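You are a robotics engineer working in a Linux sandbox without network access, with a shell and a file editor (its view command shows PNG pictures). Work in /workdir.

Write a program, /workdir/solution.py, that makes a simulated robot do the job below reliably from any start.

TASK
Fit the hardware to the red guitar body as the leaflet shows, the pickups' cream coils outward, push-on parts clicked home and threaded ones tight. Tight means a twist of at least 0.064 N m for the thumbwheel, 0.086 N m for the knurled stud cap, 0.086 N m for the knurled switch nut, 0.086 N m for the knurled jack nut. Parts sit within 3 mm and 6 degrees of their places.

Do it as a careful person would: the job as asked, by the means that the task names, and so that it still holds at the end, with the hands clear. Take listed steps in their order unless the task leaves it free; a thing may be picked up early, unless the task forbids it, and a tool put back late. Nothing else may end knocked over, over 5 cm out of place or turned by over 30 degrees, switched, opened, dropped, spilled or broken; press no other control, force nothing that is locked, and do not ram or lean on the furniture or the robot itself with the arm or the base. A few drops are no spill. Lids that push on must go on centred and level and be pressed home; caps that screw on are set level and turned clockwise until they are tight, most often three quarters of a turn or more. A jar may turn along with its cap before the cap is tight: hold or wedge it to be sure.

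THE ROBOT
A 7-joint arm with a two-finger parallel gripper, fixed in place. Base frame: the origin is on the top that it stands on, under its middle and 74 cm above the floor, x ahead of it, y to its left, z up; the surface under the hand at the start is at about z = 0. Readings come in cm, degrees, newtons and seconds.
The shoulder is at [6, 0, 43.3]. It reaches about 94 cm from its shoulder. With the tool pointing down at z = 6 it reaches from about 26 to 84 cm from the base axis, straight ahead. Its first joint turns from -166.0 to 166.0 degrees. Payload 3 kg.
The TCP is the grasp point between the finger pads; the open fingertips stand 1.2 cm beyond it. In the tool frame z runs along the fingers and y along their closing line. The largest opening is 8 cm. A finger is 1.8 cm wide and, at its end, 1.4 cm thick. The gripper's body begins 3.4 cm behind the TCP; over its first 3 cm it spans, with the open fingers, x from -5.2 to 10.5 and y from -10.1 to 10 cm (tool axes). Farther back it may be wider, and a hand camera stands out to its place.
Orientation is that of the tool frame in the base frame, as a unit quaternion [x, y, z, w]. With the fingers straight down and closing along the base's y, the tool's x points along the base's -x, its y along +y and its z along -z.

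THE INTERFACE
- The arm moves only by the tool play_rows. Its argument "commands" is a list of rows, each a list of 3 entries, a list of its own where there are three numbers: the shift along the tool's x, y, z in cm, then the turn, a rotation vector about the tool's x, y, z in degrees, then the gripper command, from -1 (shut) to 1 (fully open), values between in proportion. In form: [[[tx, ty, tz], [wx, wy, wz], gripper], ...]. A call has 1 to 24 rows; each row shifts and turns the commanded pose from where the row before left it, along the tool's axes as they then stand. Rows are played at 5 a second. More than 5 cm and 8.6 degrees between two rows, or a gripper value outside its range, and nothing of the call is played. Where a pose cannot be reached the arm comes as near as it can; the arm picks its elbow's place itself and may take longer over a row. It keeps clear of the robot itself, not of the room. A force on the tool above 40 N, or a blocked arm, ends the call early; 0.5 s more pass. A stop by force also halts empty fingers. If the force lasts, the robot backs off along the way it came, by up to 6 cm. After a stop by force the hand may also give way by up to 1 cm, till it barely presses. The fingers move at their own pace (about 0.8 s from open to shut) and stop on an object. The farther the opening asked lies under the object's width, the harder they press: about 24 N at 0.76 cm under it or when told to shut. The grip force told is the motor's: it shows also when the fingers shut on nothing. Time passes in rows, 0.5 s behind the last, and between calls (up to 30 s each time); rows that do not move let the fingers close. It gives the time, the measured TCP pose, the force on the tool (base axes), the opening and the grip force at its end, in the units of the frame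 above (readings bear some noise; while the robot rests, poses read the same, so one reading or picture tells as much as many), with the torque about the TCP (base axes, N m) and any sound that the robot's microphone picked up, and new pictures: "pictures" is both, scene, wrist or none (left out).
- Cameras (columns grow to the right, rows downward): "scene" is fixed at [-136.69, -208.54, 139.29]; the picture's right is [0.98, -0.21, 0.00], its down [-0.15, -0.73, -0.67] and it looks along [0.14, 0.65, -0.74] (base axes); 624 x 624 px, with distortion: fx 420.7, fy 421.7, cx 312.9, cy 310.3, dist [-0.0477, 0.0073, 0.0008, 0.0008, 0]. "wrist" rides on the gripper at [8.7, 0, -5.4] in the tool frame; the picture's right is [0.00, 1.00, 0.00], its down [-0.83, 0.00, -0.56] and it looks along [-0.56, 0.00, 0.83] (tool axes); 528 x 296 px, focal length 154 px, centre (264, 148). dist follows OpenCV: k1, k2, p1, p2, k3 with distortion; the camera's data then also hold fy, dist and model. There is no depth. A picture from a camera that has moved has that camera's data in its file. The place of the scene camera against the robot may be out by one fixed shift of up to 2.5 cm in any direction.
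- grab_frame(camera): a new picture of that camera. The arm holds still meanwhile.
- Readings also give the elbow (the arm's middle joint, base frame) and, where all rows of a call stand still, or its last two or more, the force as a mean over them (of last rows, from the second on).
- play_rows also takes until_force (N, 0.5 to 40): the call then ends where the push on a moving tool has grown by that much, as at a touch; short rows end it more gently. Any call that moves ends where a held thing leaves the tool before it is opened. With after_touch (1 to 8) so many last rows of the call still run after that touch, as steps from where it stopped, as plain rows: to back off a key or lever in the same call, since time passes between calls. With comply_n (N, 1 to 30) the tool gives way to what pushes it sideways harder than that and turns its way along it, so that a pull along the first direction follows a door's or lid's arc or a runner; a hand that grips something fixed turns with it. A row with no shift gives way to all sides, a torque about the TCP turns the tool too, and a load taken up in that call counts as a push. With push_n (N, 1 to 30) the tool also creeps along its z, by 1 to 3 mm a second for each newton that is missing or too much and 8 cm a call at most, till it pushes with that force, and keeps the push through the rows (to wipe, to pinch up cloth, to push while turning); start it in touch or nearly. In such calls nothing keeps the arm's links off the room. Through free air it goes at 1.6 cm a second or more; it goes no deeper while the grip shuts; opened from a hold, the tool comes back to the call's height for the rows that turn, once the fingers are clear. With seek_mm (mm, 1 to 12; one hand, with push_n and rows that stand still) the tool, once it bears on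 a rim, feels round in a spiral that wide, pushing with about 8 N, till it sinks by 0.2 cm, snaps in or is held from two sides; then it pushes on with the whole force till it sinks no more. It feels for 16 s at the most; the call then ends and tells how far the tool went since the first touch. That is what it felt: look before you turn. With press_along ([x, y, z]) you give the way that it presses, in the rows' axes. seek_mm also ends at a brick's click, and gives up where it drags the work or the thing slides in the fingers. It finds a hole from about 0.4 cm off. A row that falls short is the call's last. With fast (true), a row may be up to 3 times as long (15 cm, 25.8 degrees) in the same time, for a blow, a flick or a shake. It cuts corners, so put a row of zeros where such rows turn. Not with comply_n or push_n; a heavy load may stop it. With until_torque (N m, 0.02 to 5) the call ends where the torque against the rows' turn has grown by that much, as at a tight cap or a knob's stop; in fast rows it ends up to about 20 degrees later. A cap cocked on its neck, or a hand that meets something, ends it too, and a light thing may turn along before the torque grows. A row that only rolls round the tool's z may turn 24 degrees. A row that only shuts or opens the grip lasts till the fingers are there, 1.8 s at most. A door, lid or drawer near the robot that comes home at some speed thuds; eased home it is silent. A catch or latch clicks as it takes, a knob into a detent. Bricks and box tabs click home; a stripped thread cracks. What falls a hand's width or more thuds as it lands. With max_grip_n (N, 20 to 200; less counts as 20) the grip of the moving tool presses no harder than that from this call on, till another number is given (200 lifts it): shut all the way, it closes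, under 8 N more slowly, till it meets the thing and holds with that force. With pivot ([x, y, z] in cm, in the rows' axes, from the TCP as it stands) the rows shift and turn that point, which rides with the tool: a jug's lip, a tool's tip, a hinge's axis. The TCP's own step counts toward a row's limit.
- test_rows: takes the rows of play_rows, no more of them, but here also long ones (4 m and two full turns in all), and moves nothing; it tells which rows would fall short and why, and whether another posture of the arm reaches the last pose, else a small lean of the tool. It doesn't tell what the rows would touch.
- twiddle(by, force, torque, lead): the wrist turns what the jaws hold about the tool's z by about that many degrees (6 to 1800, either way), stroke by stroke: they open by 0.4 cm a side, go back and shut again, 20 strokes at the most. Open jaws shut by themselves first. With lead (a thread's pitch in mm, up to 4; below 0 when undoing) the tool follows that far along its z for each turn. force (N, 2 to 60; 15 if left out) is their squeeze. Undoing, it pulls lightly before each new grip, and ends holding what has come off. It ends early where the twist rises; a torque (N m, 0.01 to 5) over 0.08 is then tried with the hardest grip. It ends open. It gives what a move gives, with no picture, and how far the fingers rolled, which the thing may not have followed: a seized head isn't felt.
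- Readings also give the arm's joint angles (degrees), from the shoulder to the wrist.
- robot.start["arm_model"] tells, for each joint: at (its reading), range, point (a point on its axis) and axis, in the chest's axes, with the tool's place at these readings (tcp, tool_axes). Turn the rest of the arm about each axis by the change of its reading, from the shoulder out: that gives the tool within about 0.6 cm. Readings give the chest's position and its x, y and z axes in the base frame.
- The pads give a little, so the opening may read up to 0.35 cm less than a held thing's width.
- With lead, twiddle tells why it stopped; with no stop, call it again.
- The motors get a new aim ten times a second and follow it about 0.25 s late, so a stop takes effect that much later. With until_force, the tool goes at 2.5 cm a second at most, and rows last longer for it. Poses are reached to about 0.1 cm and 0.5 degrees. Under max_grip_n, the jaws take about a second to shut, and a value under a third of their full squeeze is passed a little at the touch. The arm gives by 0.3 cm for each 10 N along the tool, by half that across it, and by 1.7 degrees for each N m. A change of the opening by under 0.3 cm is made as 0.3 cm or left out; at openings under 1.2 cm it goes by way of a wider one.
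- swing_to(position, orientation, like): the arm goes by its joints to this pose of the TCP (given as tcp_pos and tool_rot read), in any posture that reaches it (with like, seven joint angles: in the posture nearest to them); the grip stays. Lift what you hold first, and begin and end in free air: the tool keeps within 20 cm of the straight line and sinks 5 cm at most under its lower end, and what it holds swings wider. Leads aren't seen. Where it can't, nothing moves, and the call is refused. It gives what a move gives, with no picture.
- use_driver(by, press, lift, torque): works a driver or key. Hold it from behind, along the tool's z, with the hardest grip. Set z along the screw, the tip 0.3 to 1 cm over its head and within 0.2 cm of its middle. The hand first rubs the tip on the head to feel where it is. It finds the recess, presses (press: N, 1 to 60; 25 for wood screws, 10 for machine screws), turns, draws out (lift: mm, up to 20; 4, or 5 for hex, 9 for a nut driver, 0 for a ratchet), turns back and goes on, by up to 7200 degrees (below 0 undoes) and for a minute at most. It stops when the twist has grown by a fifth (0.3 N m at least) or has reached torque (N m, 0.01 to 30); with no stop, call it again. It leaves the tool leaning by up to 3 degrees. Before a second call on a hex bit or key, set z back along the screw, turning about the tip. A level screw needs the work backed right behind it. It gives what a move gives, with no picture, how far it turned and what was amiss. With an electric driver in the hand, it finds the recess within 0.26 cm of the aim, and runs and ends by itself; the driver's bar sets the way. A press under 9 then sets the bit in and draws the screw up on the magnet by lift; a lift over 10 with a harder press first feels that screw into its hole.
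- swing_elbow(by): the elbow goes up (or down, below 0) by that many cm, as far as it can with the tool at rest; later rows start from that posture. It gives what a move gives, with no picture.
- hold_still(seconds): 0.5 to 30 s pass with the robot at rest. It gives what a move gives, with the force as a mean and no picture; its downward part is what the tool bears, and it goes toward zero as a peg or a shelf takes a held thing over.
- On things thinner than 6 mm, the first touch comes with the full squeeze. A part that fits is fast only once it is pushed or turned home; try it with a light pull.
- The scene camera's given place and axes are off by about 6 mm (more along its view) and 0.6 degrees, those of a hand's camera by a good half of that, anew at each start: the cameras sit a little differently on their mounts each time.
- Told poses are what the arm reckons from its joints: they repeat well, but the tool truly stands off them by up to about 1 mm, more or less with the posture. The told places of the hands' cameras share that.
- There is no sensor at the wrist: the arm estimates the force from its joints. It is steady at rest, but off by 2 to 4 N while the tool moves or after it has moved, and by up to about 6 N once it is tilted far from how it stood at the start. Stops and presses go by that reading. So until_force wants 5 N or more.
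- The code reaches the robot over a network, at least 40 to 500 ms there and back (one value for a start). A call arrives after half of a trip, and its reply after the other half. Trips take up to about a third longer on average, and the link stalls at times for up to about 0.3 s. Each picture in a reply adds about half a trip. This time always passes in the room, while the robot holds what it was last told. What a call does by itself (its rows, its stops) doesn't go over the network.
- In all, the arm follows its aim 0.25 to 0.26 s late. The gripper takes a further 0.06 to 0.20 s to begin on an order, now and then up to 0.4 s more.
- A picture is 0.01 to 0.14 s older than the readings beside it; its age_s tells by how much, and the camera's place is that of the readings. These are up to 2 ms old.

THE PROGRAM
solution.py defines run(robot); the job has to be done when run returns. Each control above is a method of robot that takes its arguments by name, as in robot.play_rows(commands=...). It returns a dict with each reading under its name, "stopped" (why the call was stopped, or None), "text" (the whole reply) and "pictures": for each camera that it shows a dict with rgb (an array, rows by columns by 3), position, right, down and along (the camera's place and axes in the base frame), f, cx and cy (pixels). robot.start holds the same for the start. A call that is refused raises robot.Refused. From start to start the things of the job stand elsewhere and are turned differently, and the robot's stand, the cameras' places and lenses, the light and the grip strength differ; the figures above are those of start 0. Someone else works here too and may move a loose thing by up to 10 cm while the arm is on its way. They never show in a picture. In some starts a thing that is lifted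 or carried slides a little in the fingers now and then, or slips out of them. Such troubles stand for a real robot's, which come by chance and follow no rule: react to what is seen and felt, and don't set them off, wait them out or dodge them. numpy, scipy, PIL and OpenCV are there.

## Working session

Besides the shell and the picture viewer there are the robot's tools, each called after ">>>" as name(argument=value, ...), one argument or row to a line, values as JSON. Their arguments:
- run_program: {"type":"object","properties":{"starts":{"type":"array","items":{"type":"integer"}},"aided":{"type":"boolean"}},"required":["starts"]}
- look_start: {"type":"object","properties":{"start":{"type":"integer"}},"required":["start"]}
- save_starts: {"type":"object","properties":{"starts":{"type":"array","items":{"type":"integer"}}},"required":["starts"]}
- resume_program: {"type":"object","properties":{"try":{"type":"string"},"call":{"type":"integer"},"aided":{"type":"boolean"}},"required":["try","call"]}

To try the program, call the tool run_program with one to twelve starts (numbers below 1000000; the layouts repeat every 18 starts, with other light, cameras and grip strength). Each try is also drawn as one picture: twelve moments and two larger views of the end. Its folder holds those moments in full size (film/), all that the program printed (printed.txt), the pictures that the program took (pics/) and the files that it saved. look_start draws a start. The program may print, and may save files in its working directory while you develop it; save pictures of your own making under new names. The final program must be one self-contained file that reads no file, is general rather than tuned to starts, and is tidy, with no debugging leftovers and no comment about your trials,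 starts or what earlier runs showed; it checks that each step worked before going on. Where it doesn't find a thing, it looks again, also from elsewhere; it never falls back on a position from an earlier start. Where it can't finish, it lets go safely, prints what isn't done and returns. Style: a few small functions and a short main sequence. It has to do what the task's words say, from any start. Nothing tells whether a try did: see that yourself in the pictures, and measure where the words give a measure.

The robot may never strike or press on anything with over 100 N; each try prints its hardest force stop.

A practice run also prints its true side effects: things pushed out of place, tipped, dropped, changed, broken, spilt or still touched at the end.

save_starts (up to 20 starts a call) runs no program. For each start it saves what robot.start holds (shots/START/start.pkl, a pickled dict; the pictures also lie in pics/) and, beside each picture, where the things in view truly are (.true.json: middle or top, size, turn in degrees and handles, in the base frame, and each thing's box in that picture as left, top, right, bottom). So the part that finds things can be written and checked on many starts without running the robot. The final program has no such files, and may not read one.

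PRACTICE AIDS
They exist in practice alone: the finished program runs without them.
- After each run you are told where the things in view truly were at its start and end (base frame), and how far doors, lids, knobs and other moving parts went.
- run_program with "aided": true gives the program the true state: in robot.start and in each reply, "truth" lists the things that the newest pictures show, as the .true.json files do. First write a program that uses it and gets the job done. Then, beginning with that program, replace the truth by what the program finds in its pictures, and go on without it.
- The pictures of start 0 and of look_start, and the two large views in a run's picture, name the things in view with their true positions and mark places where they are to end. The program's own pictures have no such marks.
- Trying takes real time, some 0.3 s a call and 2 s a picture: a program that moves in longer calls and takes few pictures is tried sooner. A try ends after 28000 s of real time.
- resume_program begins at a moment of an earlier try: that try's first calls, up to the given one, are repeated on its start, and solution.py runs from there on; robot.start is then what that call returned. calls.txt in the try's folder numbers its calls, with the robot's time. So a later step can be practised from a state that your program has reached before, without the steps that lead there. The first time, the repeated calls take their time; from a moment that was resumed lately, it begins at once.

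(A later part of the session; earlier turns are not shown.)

```bash
cd /workdir/dev; cat src/p3_vision.py src/p4_scene.py
```

```text
# ---------------------------------------------------------------- seeing

class View:
    """A picture of the hand's camera. `mount` corrects the place and the axes that the camera is told to have."""

    def __init__(self, picture, tool, opening):
        self.rgb, self.tool = picture["rgb"].astype(np.float32), tool
        self.focal, self.centre = picture["f"], np.array([picture["cx"], picture["cy"]]) - 0.5
        self.told = at(*picture["position"])
        self.told[:3, :3] = Rotation.from_matrix(np.c_[picture["right"], picture["down"], picture["along"]]).as_matrix()
        self.mount, self.colours = np.zeros(6), None
        self.free = np.zeros(self.rgb.shape[:2], np.float32)
        self.free[2:int(0.89 * len(self.free)), 2:-2] = 1
        for side, (near, far) in product((-1, 1), (((1.15, 1.6), (-.9, 1.9)), ((-.9, 1.9), (-3.4, 4.2)))):
            self.hide(apply(tool, [(x, side * (opening / 2 + y), z) for x in (-1.15, 1.15) for z, thick in (near, far)
                                   for y in (max(-.12, thick - 2.5), thick)]))
        for block in STAND.blocks:
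            self.hide(Kind("", [block]).points)

    @property
    def camera(self):
        return self.told @ motion(self.mount)

    def pixels(self, points, camera=None):
        local = apply(inv(self.camera if camera is None else camera), points)
        return local[..., :2] / np.maximum(local[..., 2:], 0.05) * self.focal + self.centre

    def cover(self, points):
        """The part of the picture that the hull of these points covers."""
        points, mask = points[apply(inv(self.camera), points)[:, 2] > 0.5], np.zeros_like(self.free)
        if len(points) > 2:
            cv2.fillConvexPoly(mask, cv2.convexHull(self.pixels(points).round().astype(np.int32)), 1)
        return mask

    def hide(self, points):
        self.free *= 1 - self.cover(points)

    def classify(self, grey):
        """Tell for each pixel how likely each colour is, given the table's colour."""
        tint = tints(self.rgb, grey)
        bare = (np.abs(tint) < (.45, .08, .1)).all(-1) & (self.free > 0)
        if bare.mean() > 0.1:
            tint[..., 0] -= np.median(tint[bare, 0])
        tint[..., 1:] = cv2.GaussianBlur(tint[..., 1:], (0, 0), 0.6)
        fits = np.stack([1 / (1 + (((tint - mean) / (.22, .08, .12)) ** 2).sum(-1) / 6) ** 4 for mean in TINTS])
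        fits /= fits.sum(0)
        level = np.ascontiguousarray(tint[..., 0])
        spot = np.clip((level - cv2.morphologyEx(cv2.blur(level, (2, 2)), cv2.MORPH_OPEN, np.ones((7, 7))) - .12) / .15, 0, 1)
        self.colours = np.float32([*fits, 1 - fits[TABLE] - fits[BLACK], fits[BRASS] + fits[CREAM] + fits[CHROME],
                                   fits[CHROME] + fits[TABLE] * spot])


def tints(rgb, grey):
    return ((np.log(rgb + 8) - np.log(grey + 8)) @ np.array([(1 / 3, 1, 0), (1 / 3, -1, 1), (1 / 3, 0, -1)])).astype(np.float32)


def table_colour(views):
    pixels = np.vstack([cv2.blur(view.rgb, (5, 5))[view.free > 0][::7] for view in views])
    level = pixels.mean(1)
    return np.median(pixels[(np.ptp(pixels, axis=1) < 0.25 * level) & (level > 30) & (level < 125)], axis=0)


def sample(image, pixels):
    shape = pixels.shape[:-1]
    pixels = pixels.reshape(-1, shape[-1], 2).astype(np.float32)
    return cv2.remap(image, pixels, None, cv2.INTER_LINEAR).reshape(shape + image.shape[2:])


def blend(views, points, colours):
    """How likely the colours are at these points, and how well the points are seen; near, steep views count most."""
    total, weights = np.zeros((len(colours),) + points.shape[:-1]), np.zeros(points.shape[:-1])
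    for view in views:
        pixels, rays = view.pixels(points), view.camera[:3, 3] - points
        weight = sample(view.free, pixels) * (30 * rays[..., 2] / (rays ** 2).sum(-1)) ** 4
        total += [weight * sample(view.colours[colour], pixels) for colour in colours]
        weights += weight
    return total / (weights + 1e-4), weights


@lru_cache(None)
def pattern(kind, step):
    """For each colour on a thing's top, points with weights: positive on that colour, negative around it."""
    rim = np.vstack([block.rim() for block in kind.blocks])
    reach = np.ceil((np.abs(rim).max(0) + 5 * step + .6) / step)
    xy = lattice(*(np.arange(-n, n + 1) * step for n in reach))
    paint, level = np.full(xy.shape[:2], -1), np.full(xy.shape[:2], kind.blocks[0].top)
    for block in kind.blocks:
        inside = block.outside(xy) < 0
        paint[inside], level[inside] = -1 if block.colour is None else block.colour, block.top
    layers = {}
    for colour in set(paint.flat) - {-1}:
        own = paint == colour
        around = ~own & (cv2.distanceTransform(np.uint8(~own), cv2.DIST_L2, 5) * step < .45 + 2 * step)
        layers[colour] = raised(xy, level)[own | around], (own / own.sum() - around / around.sum())[own | around]
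    return layers


def grain(kind):
    """Spacing at which a thing is searched for."""
    return 0.5 if np.abs(kind.blocks[0].rim()).max() > 8.2 else 0.2


def search(views, kind, low, high, height, allowed):
    """The best matches of a thing that stands at this height within a rectangle, as (score, pose), best first."""
    step, layers = grain(kind), pattern(kind, grain(kind) / 2)
    xy = lattice(*(np.arange(a, b, step) for a, b in zip(low, high)))
    if not xy.size:
        return []
    top = np.mean([np.average(points[:, 2], weights=weights > 0) for points, weights in layers.values()])
    maps, seen = blend(views, raised(xy, height + top), list(layers))
    seen = np.float32(seen > .01)
    maps = [np.where(seen, image, cv2.blur(image * seen, (25, 25)) / (cv2.blur(seen, (25, 25)) + 1e-3)) for image in maps]
    reach = int(max(norm(points[:, :2], axis=1).max() for points, _ in layers.values()) / step) + 2
    edges = (np.arange(-reach, reach + 2) - .5) * step
    best, yaws = np.zeros(seen.shape), np.zeros(seen.shape)
    for yaw in np.arange(0, kind.period, 15 if kind.period == 15 else np.clip(200 // reach, 3, 15)):
        score = 0
        for image, (points, weights) in zip(maps, layers.values()):
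            kernel = np.histogram2d(*apply(at(yaw=yaw + .1), points)[:, :2].T + 1e-3, edges, weights=weights)[0]
            score = score + cv2.filter2D(np.float32(image), -1, kernel, borderType=cv2.BORDER_CONSTANT) / len(layers)
        yaws[score > best], best = yaw, np.maximum(best, score)
    peaks = (best == cv2.dilate(best, np.ones((7, 7)))) & (best * cv2.dilate(seen, np.ones((9, 9))) > 0.1)
    if peaks.any():
        peaks[peaks] = allowed(xy[peaks])
    return sorted(((best[i, j], at(*xy[i, j], height, yaws[i, j])) for i, j in np.argwhere(peaks)), key=lambda hit: -hit[0])[:40]


def silhouette_likeness(views, hull, colour):
    """How much more of a colour there is just inside the silhouette of a convex shape than just outside it."""
    sums = np.zeros((2, 2))
    for view in views:
        shape, brush = view.cover(hull), np.ones((7, 7))
        for side, band in enumerate((shape - cv2.erode(shape, brush), cv2.dilate(shape, brush) - shape)):
            sums[side] += (band * view.free * view.colours[colour]).sum(), (band * view.free).sum()
    return sums[:, 0] / (sums[:, 1] + 3) @ (1, -1)


def likeness(views, kind, pose):
    """How well the pictures show this thing at this pose: near 1 for a perfect match, near 0 for none."""
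    if kind.hull is not None:
        return silhouette_likeness(views, apply(pose, kind.hull), kind.blocks[0].colour)
    scores = []
    for colour, (points, weights) in pattern(kind, grain(kind) / 2).items():
        (shown,), seen = blend(views, apply(pose, points), [colour])
        own, around = ((sign * weights > 0) & (seen > 1e-3) for sign in (1, -1))
        scores.append(shown[own].mean() - shown[around].mean() if own.sum() > 4 and around.sum() > 4 else 0)
    return np.mean(scores)


def outlines(kind, eye):
    """Edges of a thing seen from `eye`, all in its own frame: points, tangents, the colour inside and weights."""
    if kind.hull is not None:
        ahead = unit(kind.hull.mean(0) - eye)
        across = unit(np.cross(ahead, (.6, .8, 0)))
        flat = unit(kind.hull - eye) @ np.c_[across, np.cross(across, ahead)]
        order = cv2.convexHull(np.float32(flat * 100), returnPoints=False).ravel()
        loop = evenly(kind.hull[np.r_[order, order[0]]], 40)
        yield loop, unit(np.roll(loop, -1, 0) - np.roll(loop, 1, 0)), kind.blocks[0].colour, np.ones(len(loop))
        return
    for block in kind.blocks:
        rim = raised(block.rim(), block.top)[::-1 if block.colour is None else 1]
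        tangents = unit(np.roll(rim, -1, 0) - np.roll(rim, 1, 0))
        facing = (np.cross(tangents, (0, 0, 1)) * unit(eye - rim)).sum(1)
        weights = np.where(facing * (block.top - block.bottom) > .05, .25, 1.0)
        for other in kind.blocks:
            if other is not block and other.colour is not None and other.top > block.top:
                for z in (other.bottom, other.top):
                    sight = rim + (eye - rim) * (max(z, block.top) - block.top) / (eye[2] - block.top)
                    weights[other.outside(sight[:, :2]) < .06] = 0
            elif other is not block and other.colour is None and block.colour is not None:
                weights[other.outside(rim[:, :2]) < .3] = 0
        yield rim, tangents, kind.blocks[0].colour if block.colour is None else block.colour, weights


def edges_in(view, kind, pose, reach):
    """Look `reach` pixels to either side of each edge of the model for the edge in the picture."""
    found, steps = [], np.arange(-reach - 2, reach + 2.01, .25)
    for points, tangents, colour, weights in outlines(kind, apply(inv(pose), view.camera[:3, 3])):
        pixels = view.pixels(apply(pose, points))
        along = unit(view.pixels(apply(pose, points + .01 * tangents)) - pixels + 1e-9)
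        normals = along[:, ::-1] * (-1, 1)
        lines = pixels[:, None] + normals[:, None] * steps[:, None]
        profile = sum(sample(view.rgb, lines + k * along[:, None]) for k in (-.7, 0, .7)) / 3
        slope = norm(gaussian_filter1d(profile, 2.4, axis=1, order=1), axis=-1) * 4
        own = sample(view.colours[colour], lines)
        peak = (slope >= np.roll(slope, 1, 1)) & (slope >= np.roll(slope, -1, 1))
        merit = peak * np.sqrt(slope) * (np.maximum(np.roll(own, 5, 1) - np.roll(own, -5, 1), 0) + .05)
        best = 8 + np.argmax((merit * np.exp(-(steps / reach) ** 2))[:, 8:-8], axis=1)
        rows = np.arange(len(points))
        before, here, after = (slope[rows, best + k] for k in (-1, 0, 1))
        offsets = steps[best] + .25 * np.clip((before - after) / (2 * (before - 2 * here + after) - 1e-6), -1, 1)
        seen = (weights > 0) & (sample(view.free, lines)[:, 4:-4].min(1) > .99)
        seen &= apply(inv(view.camera) @ pose, points)[:, 2] > 1
        strength = weights * peak[rows, best] * np.clip(here / 8, 0, 1)
        found.append(np.c_[points, pixels + normals * offsets[:, None], normals, strength, weights][seen])
    return np.vstack(found)


Fit = namedtuple("Fit", "pose mount support")
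# How far a pose may be off, along and about the three axes.
FLAT, ASLANT = (1, 1, 0, 0, 0, 15), (1, 1, 1, 10, 10, 15)
PINCHED, CARRIED = (.3, .05, 0, 0, 0, 1), (.03, .03, .5, 0, 6, 1)
MOUNT_PLAY = (.3, .3, .3, .4, .4, .4)


def fit(views, kind, pose, freedom=FLAT, reach=6.0, frame=None, mount_freedom=(0,) * 6):
    """Move a thing's model, with the given freedom in `frame`, until its edges lie on those in the pictures."""
    freedom, frame = np.r_[freedom, mount_freedom].astype(float), pose if frame is None else frame
    freedom[5] *= kind.period > 15
    free, state, mount = np.flatnonzero(freedom), np.zeros(12), views[0].mount

    def moved(state):
        return frame @ motion(state) @ inv(frame) @ pose

    def misfit(state, edges):
        return np.concatenate([
            ((view.pixels(apply(moved(state), seen[:, :3]), view.told @ motion(mount + state[6:])) - seen[:, 3:5])
             * seen[:, 5:7]).sum(1) for view, seen in zip(views, edges)])

    for span in np.geomspace(reach, 1.5, 4):
        edges = [edges_in(view, kind, moved(state), span) for view in views]
        strength = np.concatenate([seen[:, 7] for seen in edges])
        for _ in range(4):
            errors = misfit(state, edges)
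            slopes = np.stack([(misfit(state + 1e-3 * np.eye(12)[k], edges) - errors) / 1e-3 for k in free], 1)
            weights = strength / (1 + (errors / (span / 3)) ** 2) ** 2
            stiffness = slopes.T @ (slopes * weights[:, None]) + np.diag(freedom[free] ** -2)
            state[free] -= np.linalg.solve(stiffness, slopes.T @ (weights * errors) + state[free] / freedom[free] ** 2)
        for view in views:
            view.mount = mount + state[6:]
    return Fit(moved(state), mount + state[6:], weights.sum() / (sum(seen[:, 8].sum() for seen in edges) + 3))


def fit_silhouette(views, hull, pose):
    """Move a small orange shape over the table until it parts the pictures best into inside and outside: (misfit, pose)."""
    patches = []
    for view in views:
        pixels = view.pixels(apply(pose, hull).mean(0)).round() + lattice(*[np.arange(-14, 15)] * 2).reshape(1, -1, 2)
        pixels = pixels[:, sample(view.free, pixels)[0] > .5]
        if pixels.size > 600:
            patches.append((view, pixels[0], np.log(sample(view.rgb, pixels)[0] + 8) @ (150, 0, -50)))

    def misfit(state):
        errors = [np.zeros(1)]
        for view, pixels, shown in patches:
            rim = view.pixels(apply(pose @ at(*state[:2], 0, 50 * state[2]), hull))
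            rim = rim[cv2.convexHull(np.float32(rim), returnPoints=False).ravel()]
            outward = unit(np.roll(rim, -1, 0) - rim + 1e-9)[:, ::-1] * (1, -1)
            inside = expit((state[3] - ((pixels[:, None] - rim) * outward).sum(-1).max(1)) / .35)[:, None]
            shading = np.c_[np.ones(len(pixels)), pixels - pixels.mean(0)]
            basis = np.c_[shading * inside, shading * (1 - inside)]
            errors.append(shown - basis @ np.linalg.lstsq(basis, shown, rcond=None)[0])
        return np.concatenate(errors)

    result = least_squares(misfit, np.zeros(4), loss="soft_l1", f_scale=8, max_nfev=25)
    return result.cost, pose @ at(*result.x[:2], 0, 50 * result.x[2])


def best_fit(views, kind, poses, **options):
    return max((fit(views, kind, pose, **options) for pose in poses),
               key=lambda result: result.support + likeness(views, kind, result.pose))


# ---------------------------------------------------------------- what lies where

FIELD = (-45, -90), (95, 90)  # corners of the rectangle that the arm can look at


def distance(things, points, steep=1.0):
    """Distance of each point from the nearest of the things, up to 4 cm; heights count `steep` times."""
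    nearest, low, high = np.full(len(points), 4.0), points.min(0) - 4, points.max(0) + 4
    for thing in things:
        origin, reach = thing.pose[:3, 3], (thing.kind.radius, thing.kind.radius, thing.kind.height + 2)
        if (origin + reach < low).any() or (origin - reach > high).any():
            continue
        local = apply(inv(thing.pose), points)
        for block in thing.kind.solids:
            rise = np.maximum(block.bottom - local[:, 2], local[:, 2] - block.top) * steep
            close = rise < nearest
            if close.any():
                nearest[close] = np.minimum(nearest[close], np.maximum(block.outside(local[close, :2]), rise[close]))
    return nearest


def beside(thing, xy):
    """Distance of places from a thing's outline, seen from above."""
    local = apply(inv(thing.pose), raised(xy, 0))[..., :2]
    return np.min([block.outside(local) for block in thing.kind.solids], axis=0)


def corners(thing):
    return apply(thing.pose, thing.kind.points)


def share_out(kinds, hits):
    """One thing for each of the kinds, each at a place of its own, from (score, thing) matches."""
    places = []
    for score, thing in sorted(hits, key=lambda hit: -hit[0]):
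        rivals = next((place for first, place in places if beside(first, thing.pose[:2, 3]) < .4), None)
        if rivals is None:
            places.append((thing, rivals := {}))
        rivals.setdefault(thing.kind, (score, thing))
    scores = np.array([[place.get(kind, [0])[0] for _, place in places] for kind in kinds]).reshape(len(kinds), len(places))
    return [places[j][1][kinds[i]][1] for i, j in zip(*linear_sum_assignment(-scores)) if scores[i, j] > .15]


class Scene:
    """The places of the table, the body, the leaflet, the boards and the parts."""

    def __init__(self):
        self.table = self.body = self.leaflet = None
        self.boards, self.loose, self.pegs, self.steps_done = [], [], [], []

    def fitted(self):
        return [Thing(kind, self.body.pose @ seat @ kind.upend) for kind, seat in self.steps_done]

    def obstacles(self, but=None):
        fixed = [Thing(STAND, at()), self.body, self.body and Thing(FITTINGS, self.body.pose), self.leaflet]
        return [thing for thing in fixed + self.boards + self.pegs + self.loose + self.fitted() if thing not in (None, but)]

    def shade(self, view):
        """Leave out of a view what the leaflet hides."""
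        if self.leaflet:
            view.hide(corners(self.leaflet))
        return view

    def find_furniture(self, views):
        xy = lattice(*(np.arange(a, b, .5) for a, b in zip(*FIELD)))
        (bare,), _ = blend(views, raised(xy, 0), [TABLE])
        _, patches = cv2.connectedComponents(cv2.erode(np.uint8(bare > .7), np.ones((5, 5))))
        near = patches[(norm(xy, axis=-1) < 45) & (patches > 0)]
        middle, (long, wide), yaw = cv2.minAreaRect(np.float32(xy[np.isin(patches, np.flatnonzero(np.bincount(near) > 200))]))
        self.table = self.table or Thing(Kind("table", [Block(0, 0, long / 2 + 1, wide / 2 + 1, 0, -9, 0, TABLE)]), at(*middle, 0, yaw))
        hits = search(views, BODY, *FIELD, 0, lambda xy: beside(self.table, xy) < -7)
        if not hits or hits[0][0] < .4:
            raise Trouble("the guitar body is not in sight")
        self.body = Thing(BODY, fit(views, BODY, hits[0][1], mount_freedom=MOUNT_PLAY).pose)

        def inland(xy):
            return (beside(self.table, xy) < -7) & (beside(self.body, xy) > 7)

        for score, pose in search(views, LEAFLET_FOOT, *FIELD, 0, inland)[:1]:
            away = (pose[:2, 3] - self.body.pose[:2, 3]) @ pose[:2, 1] > 0
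            feet = [pose @ at(yaw=0 if away else 180) @ at(x, -7) for x in range(-10, 11, 2)]
            self.leaflet = Thing(LEAFLET, best_fit(views, LEAFLET, feet, reach=10).pose)
        for view in views:
            self.shade(view)
        self.boards = []
        for score, pose in search(views, BOARD, *FIELD, 0, inland):
            if score > .3 and all(beside(board, pose[:2, 3]) > 5 for board in self.boards):
                self.boards.append(Thing(BOARD, best_fit(views, BOARD, (pose, pose @ at(yaw=90))).pose))

    def matches(self, views, kind, low, high, others):
        """Matches of a part within a rectangle, on the table, the boards and the body, but clear of `others`."""
        supports = [(self.table, 0), *product(self.boards, (BOARD_TOP, PEG_TOP)[:1 + kind.pegged]), (self.body, BODY_TOP)]
        taken = others + self.fitted() + [Thing(FITTINGS, self.body.pose)] + [self.leaflet] * bool(self.leaflet)
        hits = []
        for support, height in supports:
            def allowed(xy):
                covered = [beside(other, xy) < 0 for other, level in supports if level > height and other is not support]
                return ((beside(support, xy) < (0 if height else -3)) & ~np.any(covered, 0)
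                        & (beside(Thing(STAND, at()), xy) > -2) & (distance(taken, raised(xy, 1), 0) > .4))

            outline, rim = corners(support)[:, :2], kind.radius + 2
            hits += search(views, kind, np.maximum(outline.min(0) - rim, low), np.minimum(outline.max(0) + rim, high), height, allowed)
        return sorted(hits, key=lambda hit: -hit[0])

    def find_parts(self, views, wanted):
        """Find the wanted parts: the large ones first, then the small ones, sharing their matches out between them."""
        self.loose = []
        for group in SEARCH_ORDER:
            kinds = [kind for kind in wanted if kind in group]
            self.loose += share_out(kinds, [(score + .15 * (pose[2, 3] == PEG_TOP), Thing(kind, pose)) for kind in dict.fromkeys(kinds)
                                            for score, pose in self.matches(views, kind, *FIELD, self.loose)])
        dbg(*[f"\nfound {t.kind.name} {t.pose[:3, 3]} {likeness(views, t.kind, t.pose):.2f} {where(t.kind, t.pose)}" for t in self.loose])

    def find_again(self, views, thing):
        """Find a part in close views, at or near the place where it was; tell whether it was found."""
        kind, place, reach = thing.kind, thing.pose[:3, 3], thing.kind.radius + 11

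        def merit(result):
            return result.support + likeness(views, kind, result.pose) + .3 * (norm((result.pose[:3, 3] - place) * (1, 1, 3)) < 1)

        hits = self.matches(views, kind, place[:2] - reach, place[:2] + reach, [other for other in self.loose if other is not thing])
        result = max((fit(views, kind, pose) for pose in [thing.pose] + [pose for _, pose in hits[:3]]), key=merit)
        dbg("again", kind.name, len(views), round(merit(result), 2), "support", round(result.support, 2), "moved", result.pose[:3, 3] - place, off(kind, result.pose))
        if len(views) > 2:  # from several sides it also shows if the part lies on top of something
            aslant = best_fit(views, kind, [at(z=z) @ result.pose for z in (-1, 0, 1)], freedom=ASLANT)
            dbg("aslant", round(merit(aslant), 2), "support", round(aslant.support, 2), aslant.pose[:3, 3], aslant.pose[:3, 2], off(kind, aslant.pose))
            result = aslant if aslant.support > result.support + .1 else result
        if merit(result) < .8:
            return False
        pose = result.pose
        if kind is TIP:  # its two ends look much alike
            ends = [fit_silhouette(views, kind.hull, pose @ spin) for spin in spins(180)]
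            _, pose = min(ends, key=lambda end: end[0] * (1 - .05 * end[1][:3, 0] @ thing.pose[:3, 0]))
            dbg("ends", [(round(c), round(heading(p[:2, 0]))) for c, p in ends], round(heading(thing.pose[:2, 0])), off(kind, pose))
        thing.pose = pose
        return True

    def follow_body(self, view, seat):
        """Correct the body's pose, as it matters at one seat, from a close view; tell whether the body was there."""
        for thing in self.fitted():
            view.hide(corners(thing))
        frame, play = self.body.pose @ seat, (.5, .5, .1, .15, .15, 2)
        result = fit([view], BODY, self.body.pose, play, frame=frame)
        if result.support < .35:
            nearby = [frame @ at(x, y, 0, yaw) @ inv(frame) @ self.body.pose
                      for x, y, yaw in product((-1, 0, 1), (-1, 0, 1), range(-15, 16, 5))]
            result = fit([view], BODY, best_fit([view], BODY, nearby, frame=frame).pose, play, frame=frame)
        pose = at(*(result.pose @ seat)[:2, 3], 0, heading(result.pose[:2, 0])) @ at(*-seat[:2, 3])
        dbg("body", (pose @ seat - self.body.pose @ seat)[:2, 3], (inv(self.body.pose) @ result.pose @ seat - seat)[2, 3].round(2), rotation_vector(inv(self.body.pose) @ result.pose), "support", round(result.support, 2))
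        if result.support > .3:
            self.body.pose = pose
        return result.support > .3
```

```bash
cd /workdir/dev; cat src/dev_hooks.py build.py ed.py S.py t4.py t15.py; ls; ls ..; ls ../runs 2>/dev/null | tail -8
```

```text
# ================================================================ development only
import base64, pickle, time, traceback
np.set_printoptions(precision=2, suppress=True, linewidth=250)
_dbg, _D = open('dbg.txt', 'w'), dict(calls=0, pics=[], truth=[], states={}, t0=time.time())
_NAMES = {'thumbwheel': WHEEL, 'tailpiece': TAILPIECE, 'knurled stud cap': CAP, 'saddle bridge': BRIDGE, 'pickup': PICKUP, 'pickup ring': RING,
          'switch disc': DISC, 'knurled switch nut': SWITCH_NUT, 'switch tip': TIP, 'jack plate': JACK_PLATE, 'knurled jack nut': JACK_NUT,
          'control plate': CONTROL_PLATE, 'tone knob': CREAM_KNOB, 'volume knob': BLACK_KNOB, 'guitar body': BODY, 'parts board': BOARD, 'leaflet': LEAFLET}
_KINDS = {k.name: k for k in _NAMES.values()}
def dbg(*a): print(*a, file=_dbg, flush=True)
def off(kind, pose):
    ts = [t for t in _D['truth'] if _NAMES.get(t['name']) is kind]
    if not ts: return ''
    c = apply(pose, (0, 0, kind.height / 2))
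    t = min(ts, key=lambda t: norm(np.array(t['centre']) - c))
    return f"| off {(c - t['centre'])[:2]} foot {pose[2, 3] - t['foot_top_z'][0]:.2f} yaw {wrap(heading(pose[:2, 0]) - t['yaw'] - 90 * (kind is TIP), kind.period) * (kind.period > 15):.1f} tilt {t.get('tilt')}"
def where(kind, pose):
    ts = [t for p in _D['pics'] for t in p['truth'] if _NAMES.get(t['name']) is kind]
    d = min([norm(np.array(t['centre'][:2]) - pose[:2, 3]) for t in ts], default=-1)
    return f"WRONG {d:.1f}" if d > .7 else ''
def report(scene): return f"body {scene.body.pose[:2, 3]} {heading(scene.body.pose[:2, 0]):.1f} boards {[b.pose[:2, 3] for b in scene.boards]}"
def _pack(f):
    sc = f.scene; th = lambda ts: [(t.kind.name, t.pose.tolist()) for t in ts]
    return dict(table=([float(x) for x in sc.table.kind.blocks[0]], sc.table.pose.tolist()), body=sc.body.pose.tolist(), leaflet=sc.leaflet and sc.leaflet.pose.tolist(), boards=th(sc.boards),
                loose=th(sc.loose), pegs=th(sc.pegs), done=len(sc.steps_done), grey=f.grey.tolist(), mount=f.mount.tolist(), aim=float(f.arm.aim), calls=_D['calls'])
def dbg_step(f, failures):
    n = len(f.scene.steps_done); kind, seat = STEPS[n]; _D['fitter'] = f
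    if f.scene.body and not failures: _D['states'][n] = _pack(f)
    dbg(f"==== step {n} {kind.name} call {_D['calls']} real {time.time() - _D['t0']:.0f}")
    if n == STOP_AT: raise KeyError('development stop')
    if NEG and n and not failures:
        try: dbg('EMPTY', f.is_seated(kind, seat, kind.rest))
        except Trouble as t: dbg('EMPTY trouble', t)
def _unpack(sc, d):
    th = lambda ts: [Thing(_KINDS[n], np.array(p)) for n, p in ts]
    sc.table = Thing(Kind('table', [Block(*d['table'][0][:7], TABLE)]), np.array(d['table'][1])); sc.body = Thing(BODY, np.array(d['body'])); sc.leaflet = Thing(LEAFLET, np.array(d['leaflet']))
    sc.boards, sc.loose, sc.pegs, sc.steps_done = th(d['boards']), th(d['loose']), th(d['pegs']), STEPS[:d['done']]
    return sc
def dbg_resume(f):
    _D['fitter'] = f
    if RESUME is None: return False
    d = RESUME; _unpack(f.scene, d); f.grey, f.mount, f.arm.aim, f.surveys = np.array(d['grey'], 'f4'), np.array(d['mount']), d['aim'], 1; _D['calls'] += d['calls'] - 1; f.calibrated, f.body_moved = True, d['done'] > 6
    return True
class _Proxy:
    SKIP = ('clock', 'tcp_pos', 'tool_rot', 'force', 'moment', 'width', 'grasp_force', 'joint', 'elbow', 'chest', 'truth', 'mean', 'stopped')
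    def __init__(s, robot): s._r = robot; s.Refused = robot.Refused; s.start = robot.start; s._last = None
    def __getattr__(s, name):
        def call(**k):
            try: r = getattr(s._r, name)(**k)
            except s.Refused as e: dbg('  . REFUSED', name, {a: b for a, b in k.items() if a != 'commands'}, e); raise
            _D['calls'] += 1
            if name == 'grab_frame':
                l, f = s._last, _D.get('fitter'); _D['truth'] = r.get('truth') or []; load = f and f.arm.load
                _D['pics'].append(dict(pic=r['pictures']['wrist'], tcp=np.array(l['tcp_pos']), R=Rotation.from_quat(l['tool_rot']).as_matrix(), q=l['joint angles'], width=l['width'], truth=_D['truth'], call=_D['calls'],
                                       by=[x.name for x in traceback.extract_stack()[-6:-3]], step=f and len(f.scene.steps_done), load=load and (load.kind.name, load.pose.copy()), body=f and f.scene.body and f.scene.body.pose.copy(), mount=f and f.mount.copy()))
                dbg(f"  . pic {len(_D['pics']) - 1}")
            else:
                s._last = r
                ex = ' / '.join(x for x in r['text'].split('\n') if not x.startswith(s.SKIP))[:200]
                if name != 'hold_still' or ex or r['stopped']:
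                    dbg(f"  . {_D['calls']} t{r['clock']} {name}", len(k.get('commands', ())) or '', {a: round(b, 3) for a, b in k.items() if a not in ('commands', 'position', 'orientation', 'like', 'press_along')} or '', np.array(r['tcp_pos']), 'F', r['force'], 'w', r['width'], 'g', r['grasp_force'], 'q', np.int32(r['joint angles']), (r['stopped'] or '')[:110], ex)
            return r
        return call
_run = run
def run(robot):
    try: _run(_Proxy(robot))
    except KeyError as e: dbg(repr(e))
    except Exception: dbg(traceback.format_exc()); print(traceback.format_exc()[-600:])
    finally:
        pickle.dump(_D['pics'], open('log.pkl', 'wb')); pickle.dump(_D['states'], open('states.pkl', 'wb')); dbg('real', round(time.time() - _D['t0']), 'cpu', round(time.process_time()))
"""build.py [final] [stop=N] [resume=RUN:STEP] [extra=FILE]"""
import sys,glob,re,pickle
opt=dict((a.split('=')+[1])[:2] for a in sys.argv[1:])
s=''.join(open(f).read() for f in sorted(glob.glob('/workdir/dev/src/p[0-9]*.py')))
if 'final' in opt:
    s=re.sub(r'^( *)if not dbg_resume\(fitter\):\n((?:\1    .*\n)+)',lambda m:re.sub(r'^    ','',m[2],flags=re.M),s,flags=re.M)
    s=re.sub(r'^ *dbg\w*\(.*\n','',s,flags=re.M)
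    assert 'dbg' not in s
else:
    state=None
    if 'resume' in opt:
        run,step=opt['resume'].split(':');d=glob.glob(f'/workdir/runs/{run}*')[0];state=pickle.load(open(d+'/states.pkl','rb'))[int(step)];print('resume',d.split('/')[-1],'call',state['calls'])
    s+=f"\n\nSTOP_AT, NEG, RESUME = {opt.get('stop',99)}, {'neg' in opt}, {state!r}\n"
    if 'extra' in opt: s+=open(opt['extra']).read()
    s+=open('/workdir/dev/src/dev_hooks.py').read()
compile(s,'solution','exec');open('/workdir/solution.py','w').write(s);print(s.count('\n'),'lines')
def sub(f,*pairs):
    p=f'/workdir/dev/src/{f}.py' if not f.endswith('.py') else f; s=open(p).read()
    for a,b in zip(pairs[::2],pairs[1::2]):
        assert s.count(a)==1,(s.count(a),a); s=s.replace(a,b)
    open(p,'w').write(s)
def cut(f,a,b,new):
    p=f'/workdir/dev/src/{f}.py'; s=open(p).read(); i=s.index(a); j=s.index(b,i) if b else len(s)
    open(p,'w').write(s[:i]+new+s[j:])
from util import *
import time
for f in sorted(glob.glob('/workdir/dev/src/p[0-9]*.py')): exec(compile(open(f).read(),f,'exec'))
def dbg(*a): pass
def off(*a): return ''
where=off
TRUTH=json.load(open('/workdir/dev/truth.json'))
NAMES={'thumbwheel':WHEEL,'tailpiece':TAILPIECE,'knurled stud cap':CAP,'saddle bridge':BRIDGE,'pickup':PICKUP,'pickup ring':RING,'switch disc':DISC,'knurled switch nut':SWITCH_NUT,'switch tip':TIP,'jack plate':JACK_PLATE,'knurled jack nut':JACK_NUT,'control plate':CONTROL_PLATE,'tone knob':CREAM_KNOB,'volume knob':BLACK_KNOB,'guitar body':BODY,'parts board':BOARD,'leaflet':LEAFLET}
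def tpose(t):
    k=NAMES[t['name']]
    if k is TIP: return at(*t['centre'][:2],round(t['centre'][2]-.5,1),t['yaw']+90)
    if k is LEAFLET: return at(*t['centre'][:2],0,t['yaw'])@at(0,-9.65)
    return at(*t['centre'][:2],t['foot_top_z'][0],t['yaw'])
def mkview(l):
    T=np.eye(4);T[:3,:3]=l['R'];T[:3,3]=l['tcp'];return View(l['pic'],T,l.get('width',8))
def err(k,a,b):
    d=inv(b)@a;return np.r_[a[:2,3]-b[:2,3],0 if k.period==15 else wrap(heading(d[:2,0]),k.period)]
BYNAME={k.name:k for k in NAMES.values()}
def scene(s):
    d=pickle.load(open('/workdir/dev/scenes.pkl','rb'))[s];sc=Scene()
    sc.table=Thing(Kind('table',[Block(*d['table'][0])]),d['table'][1]);sc.body=Thing(BODY,d['body']);sc.leaflet=Thing(LEAFLET,d['leaflet'])
    sc.boards=[Thing(BOARD,p) for p in d['boards']];sc.loose=[Thing(BYNAME[n],p) for n,p in d['loose']];return sc
def crop(l,P,half=30,z=4):
    v=mkview(l);v.mount=l['mount'] if l.get('mount') is not None else np.zeros(6);u=v.pixels(np.array(P,float))
    M=np.float32([[z,0,half*z-u[0]*z],[0,z,half*z-u[1]*z]]);return cv2.warpAffine(l['pic']['rgb'],M,(2*half*z,2*half*z),flags=cv2.INTER_CUBIC)
def runs(pat): return sorted(os.path.basename(d) for d in glob.glob(f'/workdir/runs/{pat}*'))
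def load(run): return pickle.load(open((glob.glob(f'/workdir/runs/{run}/log.pkl') or glob.glob(f'/workdir/runs/{run}*/log.pkl'))[0],'rb'))
def states(run): return pickle.load(open(f'/workdir/runs/{run}/states.pkl','rb'))
from S import *
import sys
def ang(T): return (round(wrap(heading(-T[:2,0]))),round(np.degrees(np.arccos(-T[2,2]))))
for s in map(int,sys.argv[1:]):
    sc=scene(s);t0=time.time();out=[];q=np.array([0,20,0,130,0,30,0.]);pose=links(q)[2]
    def go(way,load=None):
        global q,pose
        pts=np.vstack([PALM,fingers(way.opening)]+([] if load is None else [load]))
        try:
            a,l,b=route(sc,pose,q,way.hover,way.joints,pts)
            if a[-1][2,3]>20: out.append(f'   high route {a[-1][:3,3]} {b[0][:3,3]}')
        except Trouble as e: out.append(f'   NO ROUTE {pose[:3,3]} {way.hover[:3,3]}')
        q,pose=nearest_posture(way.hover,way.joints),way.hover
    for kind,seat in STEPS:
        b=place_for_body(sc) if len(sc.steps_done)==6 else None
        if b is not None: out.append(f'move body {(inv(sc.body.pose)@b)[:2,3]} {err(BODY,b,sc.body.pose)[2]:.0f}');sc.body.pose=b
        for it in range(3):
            try: p=plan_step(sc,[t for t in sc.loose if t.kind is kind],seat)
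            except Trouble as e: out.append(f'FAIL {e}');break
            if p.cost>10 or not p.final or kind is CONTROL_PLATE: out.append(f'{kind.name} cost {p.cost:.1f} final {p.final} at {p.thing.pose[:2,3]} grip {p.grip.pose[:3,3]} aside {p.grip.aside:.1f} take {ang(p.take.contact)} {p.take.cost:.1f} play {p.take.opening-p.grip.width:.1f} place {p.place.contact[:3,3]} {ang(p.place.contact)} {p.place.cost:.1f} play {p.place.opening-p.grip.width:.1f}')
            go(p.take);sc.loose.remove(p.thing)
            if p.thing.pose[2,3]>1.5: sc.pegs.append(p.thing)
            go(p.place,apply(inv(p.grip.pose),kind.points))
            if p.final: break
            sc.loose.append(Thing(kind,p.place.contact@inv(p.grip.pose)))
        if kind.turns:
            z={WHEEL:5.6,CAP:7.25}.get(kind,5.65)
            w=best(way_to(sc,sc.body.pose@at(*seat[:2,3],z)@sp@pointing_down(),2*kind.radius,sweep=125,plays=(.85,)) for sp in spins(15))
            if not w or w.cost>5: out.append(f'twiddle {kind.name} {w and round(w.cost,1)}')
        sc.steps_done.append((kind,seat))
    print('==',s,round(time.time()-t0),'s');print('\n'.join('  '+o for o in out),flush=True)
from S import *
import sys
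def unpack(d):
    sc=Scene();th=lambda ts:[Thing(BYNAME[n],np.array(p)) for n,p in ts]
    sc.table=Thing(Kind('table',[Block(*d['table'][0][:7],TABLE)]),np.array(d['table'][1]));sc.body=Thing(BODY,np.array(d['body']));sc.leaflet=Thing(LEAFLET,np.array(d['leaflet']))
    sc.boards,sc.loose,sc.pegs,sc.steps_done=th(d['boards']),th(d['loose']),th(d['pegs']),STEPS[:d['done']];return sc
def draw(sc,extra=(),s=5):
    im=np.full((140*s,140*s,3),255,'u1');f=lambda p:np.int32(np.c_[70-p[:,1],100-p[:,0]]*s)
    for t in sc.obstacles()+[sc.table]:
        for b in t.kind.solids[:1] if t.kind is LEAFLET else t.kind.solids: cv2.polylines(im,[f(apply(t.pose,raised(b.rim(),0)))],True,(0,0,0),1)
    for P in extra:
        for p in f(P): cv2.circle(im,tuple(map(int,p)),1,(255,0,0),-1)
    return im
if __name__=='__main__':
    sc=unpack(states('035_start5')[7]);t=[t for t in sc.loose if t.kind is PICKUP][0]
    print(sc.leaflet.pose[:2,3],heading(sc.leaflet.pose[:2,0]),t.pose[:2,3],heading(t.pose[:2,0]),beside(sc.leaflet,t.pose[:2,3]))
    for g in PICKUP.grips:
        c=t.pose@g.pose
        print(g.width,c[:3,2].round(1),[(o.kind.name,distance([o],apply(c,PALM),3).min().round(1),distance([o],apply(c,fingers(g.width+.7)),6).min().round(1)) for o in sc.obstacles(t) if distance([o],apply(c,PALM),3).min()<2 or distance([o],apply(c,fingers(g.width+.7)),6).min()<1],len(postures(c)[0]))
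    save('a',draw(sc))
E.pkl
S.py
base0.py
base1.py
base2.py
bodyortho.npy
build.py
e.py
ed.py
f.sh
fit.py
kin.py
lay.py
layouts.py
leaf.py
leaf2.py
m1.py
m2.py
m3.py
m4.py
map.py
mksurveys.py
scenes.pkl
show.sh
src
surveys.pkl
t.py
t10.py
t11.py
t12.py
t13.py
t14.py
t15.py
t16.py
t17.py
t18.py
t2.py
t3.py
t4.py
t5.py
t6.py
t7.py
t8.py
t9.py
truth.json
util.py
x008.npy
x1.py
x_swing.py
dev
pics
runs
shots
solution.py
start0
036_start12
037_start12
038_start1
038_start10
038_start11
038_start12
038_start4
038_start6
```

```bash
cd /workdir/runs; grep -n -B12 -A3 "TROUBLE" 038_start10/dbg.txt | cut -c1-260 | head -70; echo ------; grep -n "TROUBLE" 038_start*/dbg.txt | cut -c1-200
```

```text
680-  . 594 t1356.8 swing_to   [44.5   3.18 10.4 ] F [-0.9, 1.4, -2.3] w 7.18 g 0.1 q [-19  25  12 153 -40   0 -13]  
681-  . 595 t1359.1 swing_to   [49.02  0.2  10.68] F [-0.9, 0.4, 0.4] w 7.18 g 0.2 q [-14  27  13 150   9  -4 -11]  
682-  . 596 t1361.5 swing_to   [45.54 -2.08 10.12] F [2.0, 0.0, 0.2] w 7.18 g 0.0 q [ -9  28  17 147  71  -8 -20]  
683-  . 597 t1363.8 swing_to   [36.22  2.5   9.69] F [0.4, -1.3, 0.3] w 7.18 g 0.1 q [ -3  29  20 145 122 -12 -18]  
684-  . 598 t1365.1 play_rows 2  [31.23  2.11  9.78] F [1.7, 2.5, 0.4] w 7.18 g 0.1 q [ 16  24   3 154 127  -1 -17]  
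685-  . 599 t1366.4 play_rows 1  [31.21  1.96  9.06] F [1.0, 0.9, 1.2] w 7.18 g 0.0 q [ 18  26   1 153 128   0 -18]  
686-  . 600 t1371.4 play_rows 23 {'until_force': 6} [31.2   2.22  6.29] F [0.2, 1.2, 0.8] w 7.18 g 0.1 q [ 22  32  -2 149 134   2 -24] stopped in row 20: the force on the tool changed by as much as was asked; the commanded pose now lies on the r 
687-click touch [-0.02  0.14  0.19]
688-  . 601 t1374.1 play_rows 9 {'push_n': np.float64(20.0)} [31.2   2.23  6.15] F [0.9, 2.3, 19.5] w 7.18 g 0.1 q [ 23  32  -3 149 135   3 -25]  heard: snap
689-click 20.0 1 [-0.02  0.15  0.05]
690-  . 602 t1375.6 play_rows 3  [31.25  2.07  8.51] F [2.4, 0.5, -0.9] w 7.18 g 0.1 q [ 17  27   2 152 131  -1 -21]  
691-  . 603 t1377.8 play_rows 3 {'max_grip_n': 200} [31.24  2.06  8.47] F [1.9, 1.0, -0.7] w 2.04 g 0.1 q [ 17  27   1 152 131  -1 -21]  
692:TROUBLE the arm has no clear way
693-==== step 9 pickup ring call 603 real 1456
694-  . 604 t1379.9 play_rows 3  [31.23  2.11 10.99] F [-0.2, 0.5, -1.3] w 2.04 g 0.1 q [  6  22  13 154 126  -6 -18]  
695-  . 605 t1382.8 swing_to   [44.98 -1.68 12.52] F [-1.3, 1.9, 1.5] w 2.04 g 0.0 q [ 10  23   2 153  61  -9  -3]  
------
038_start1/dbg.txt:532:TROUBLE the arm fell short of its aim
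038_start1/dbg.txt:1195:TROUBLE the fingers closed on 0.0 cm instead of 2.4 cm
038_start10/dbg.txt:692:TROUBLE the arm has no clear way
038_start11/dbg.txt:494:TROUBLE the pickup slipped out of the fingers
038_start11/dbg.txt:1291:TROUBLE the arm was stopped (the force on the tool passed its limit at 40 N (the readings are from after the stop); the commanded pose is now the measured one)
038_start12/dbg.txt:855:TROUBLE the switch tip does not click home
038_start6/dbg.txt:437:TROUBLE the fingers closed on 0.0 cm instead of 1.6 cm
038_start6/dbg.txt:440:TROUBLE the arm fell short of its aim
038_start6/dbg.txt:443:TROUBLE the arm fell short of its aim
038_start6/dbg.txt:446:TROUBLE the arm fell short of its aim
038_start6/dbg.txt:449:TROUBLE the arm fell short of its aim
038_start6/dbg.txt:452:TROUBLE the arm fell short of its aim
```

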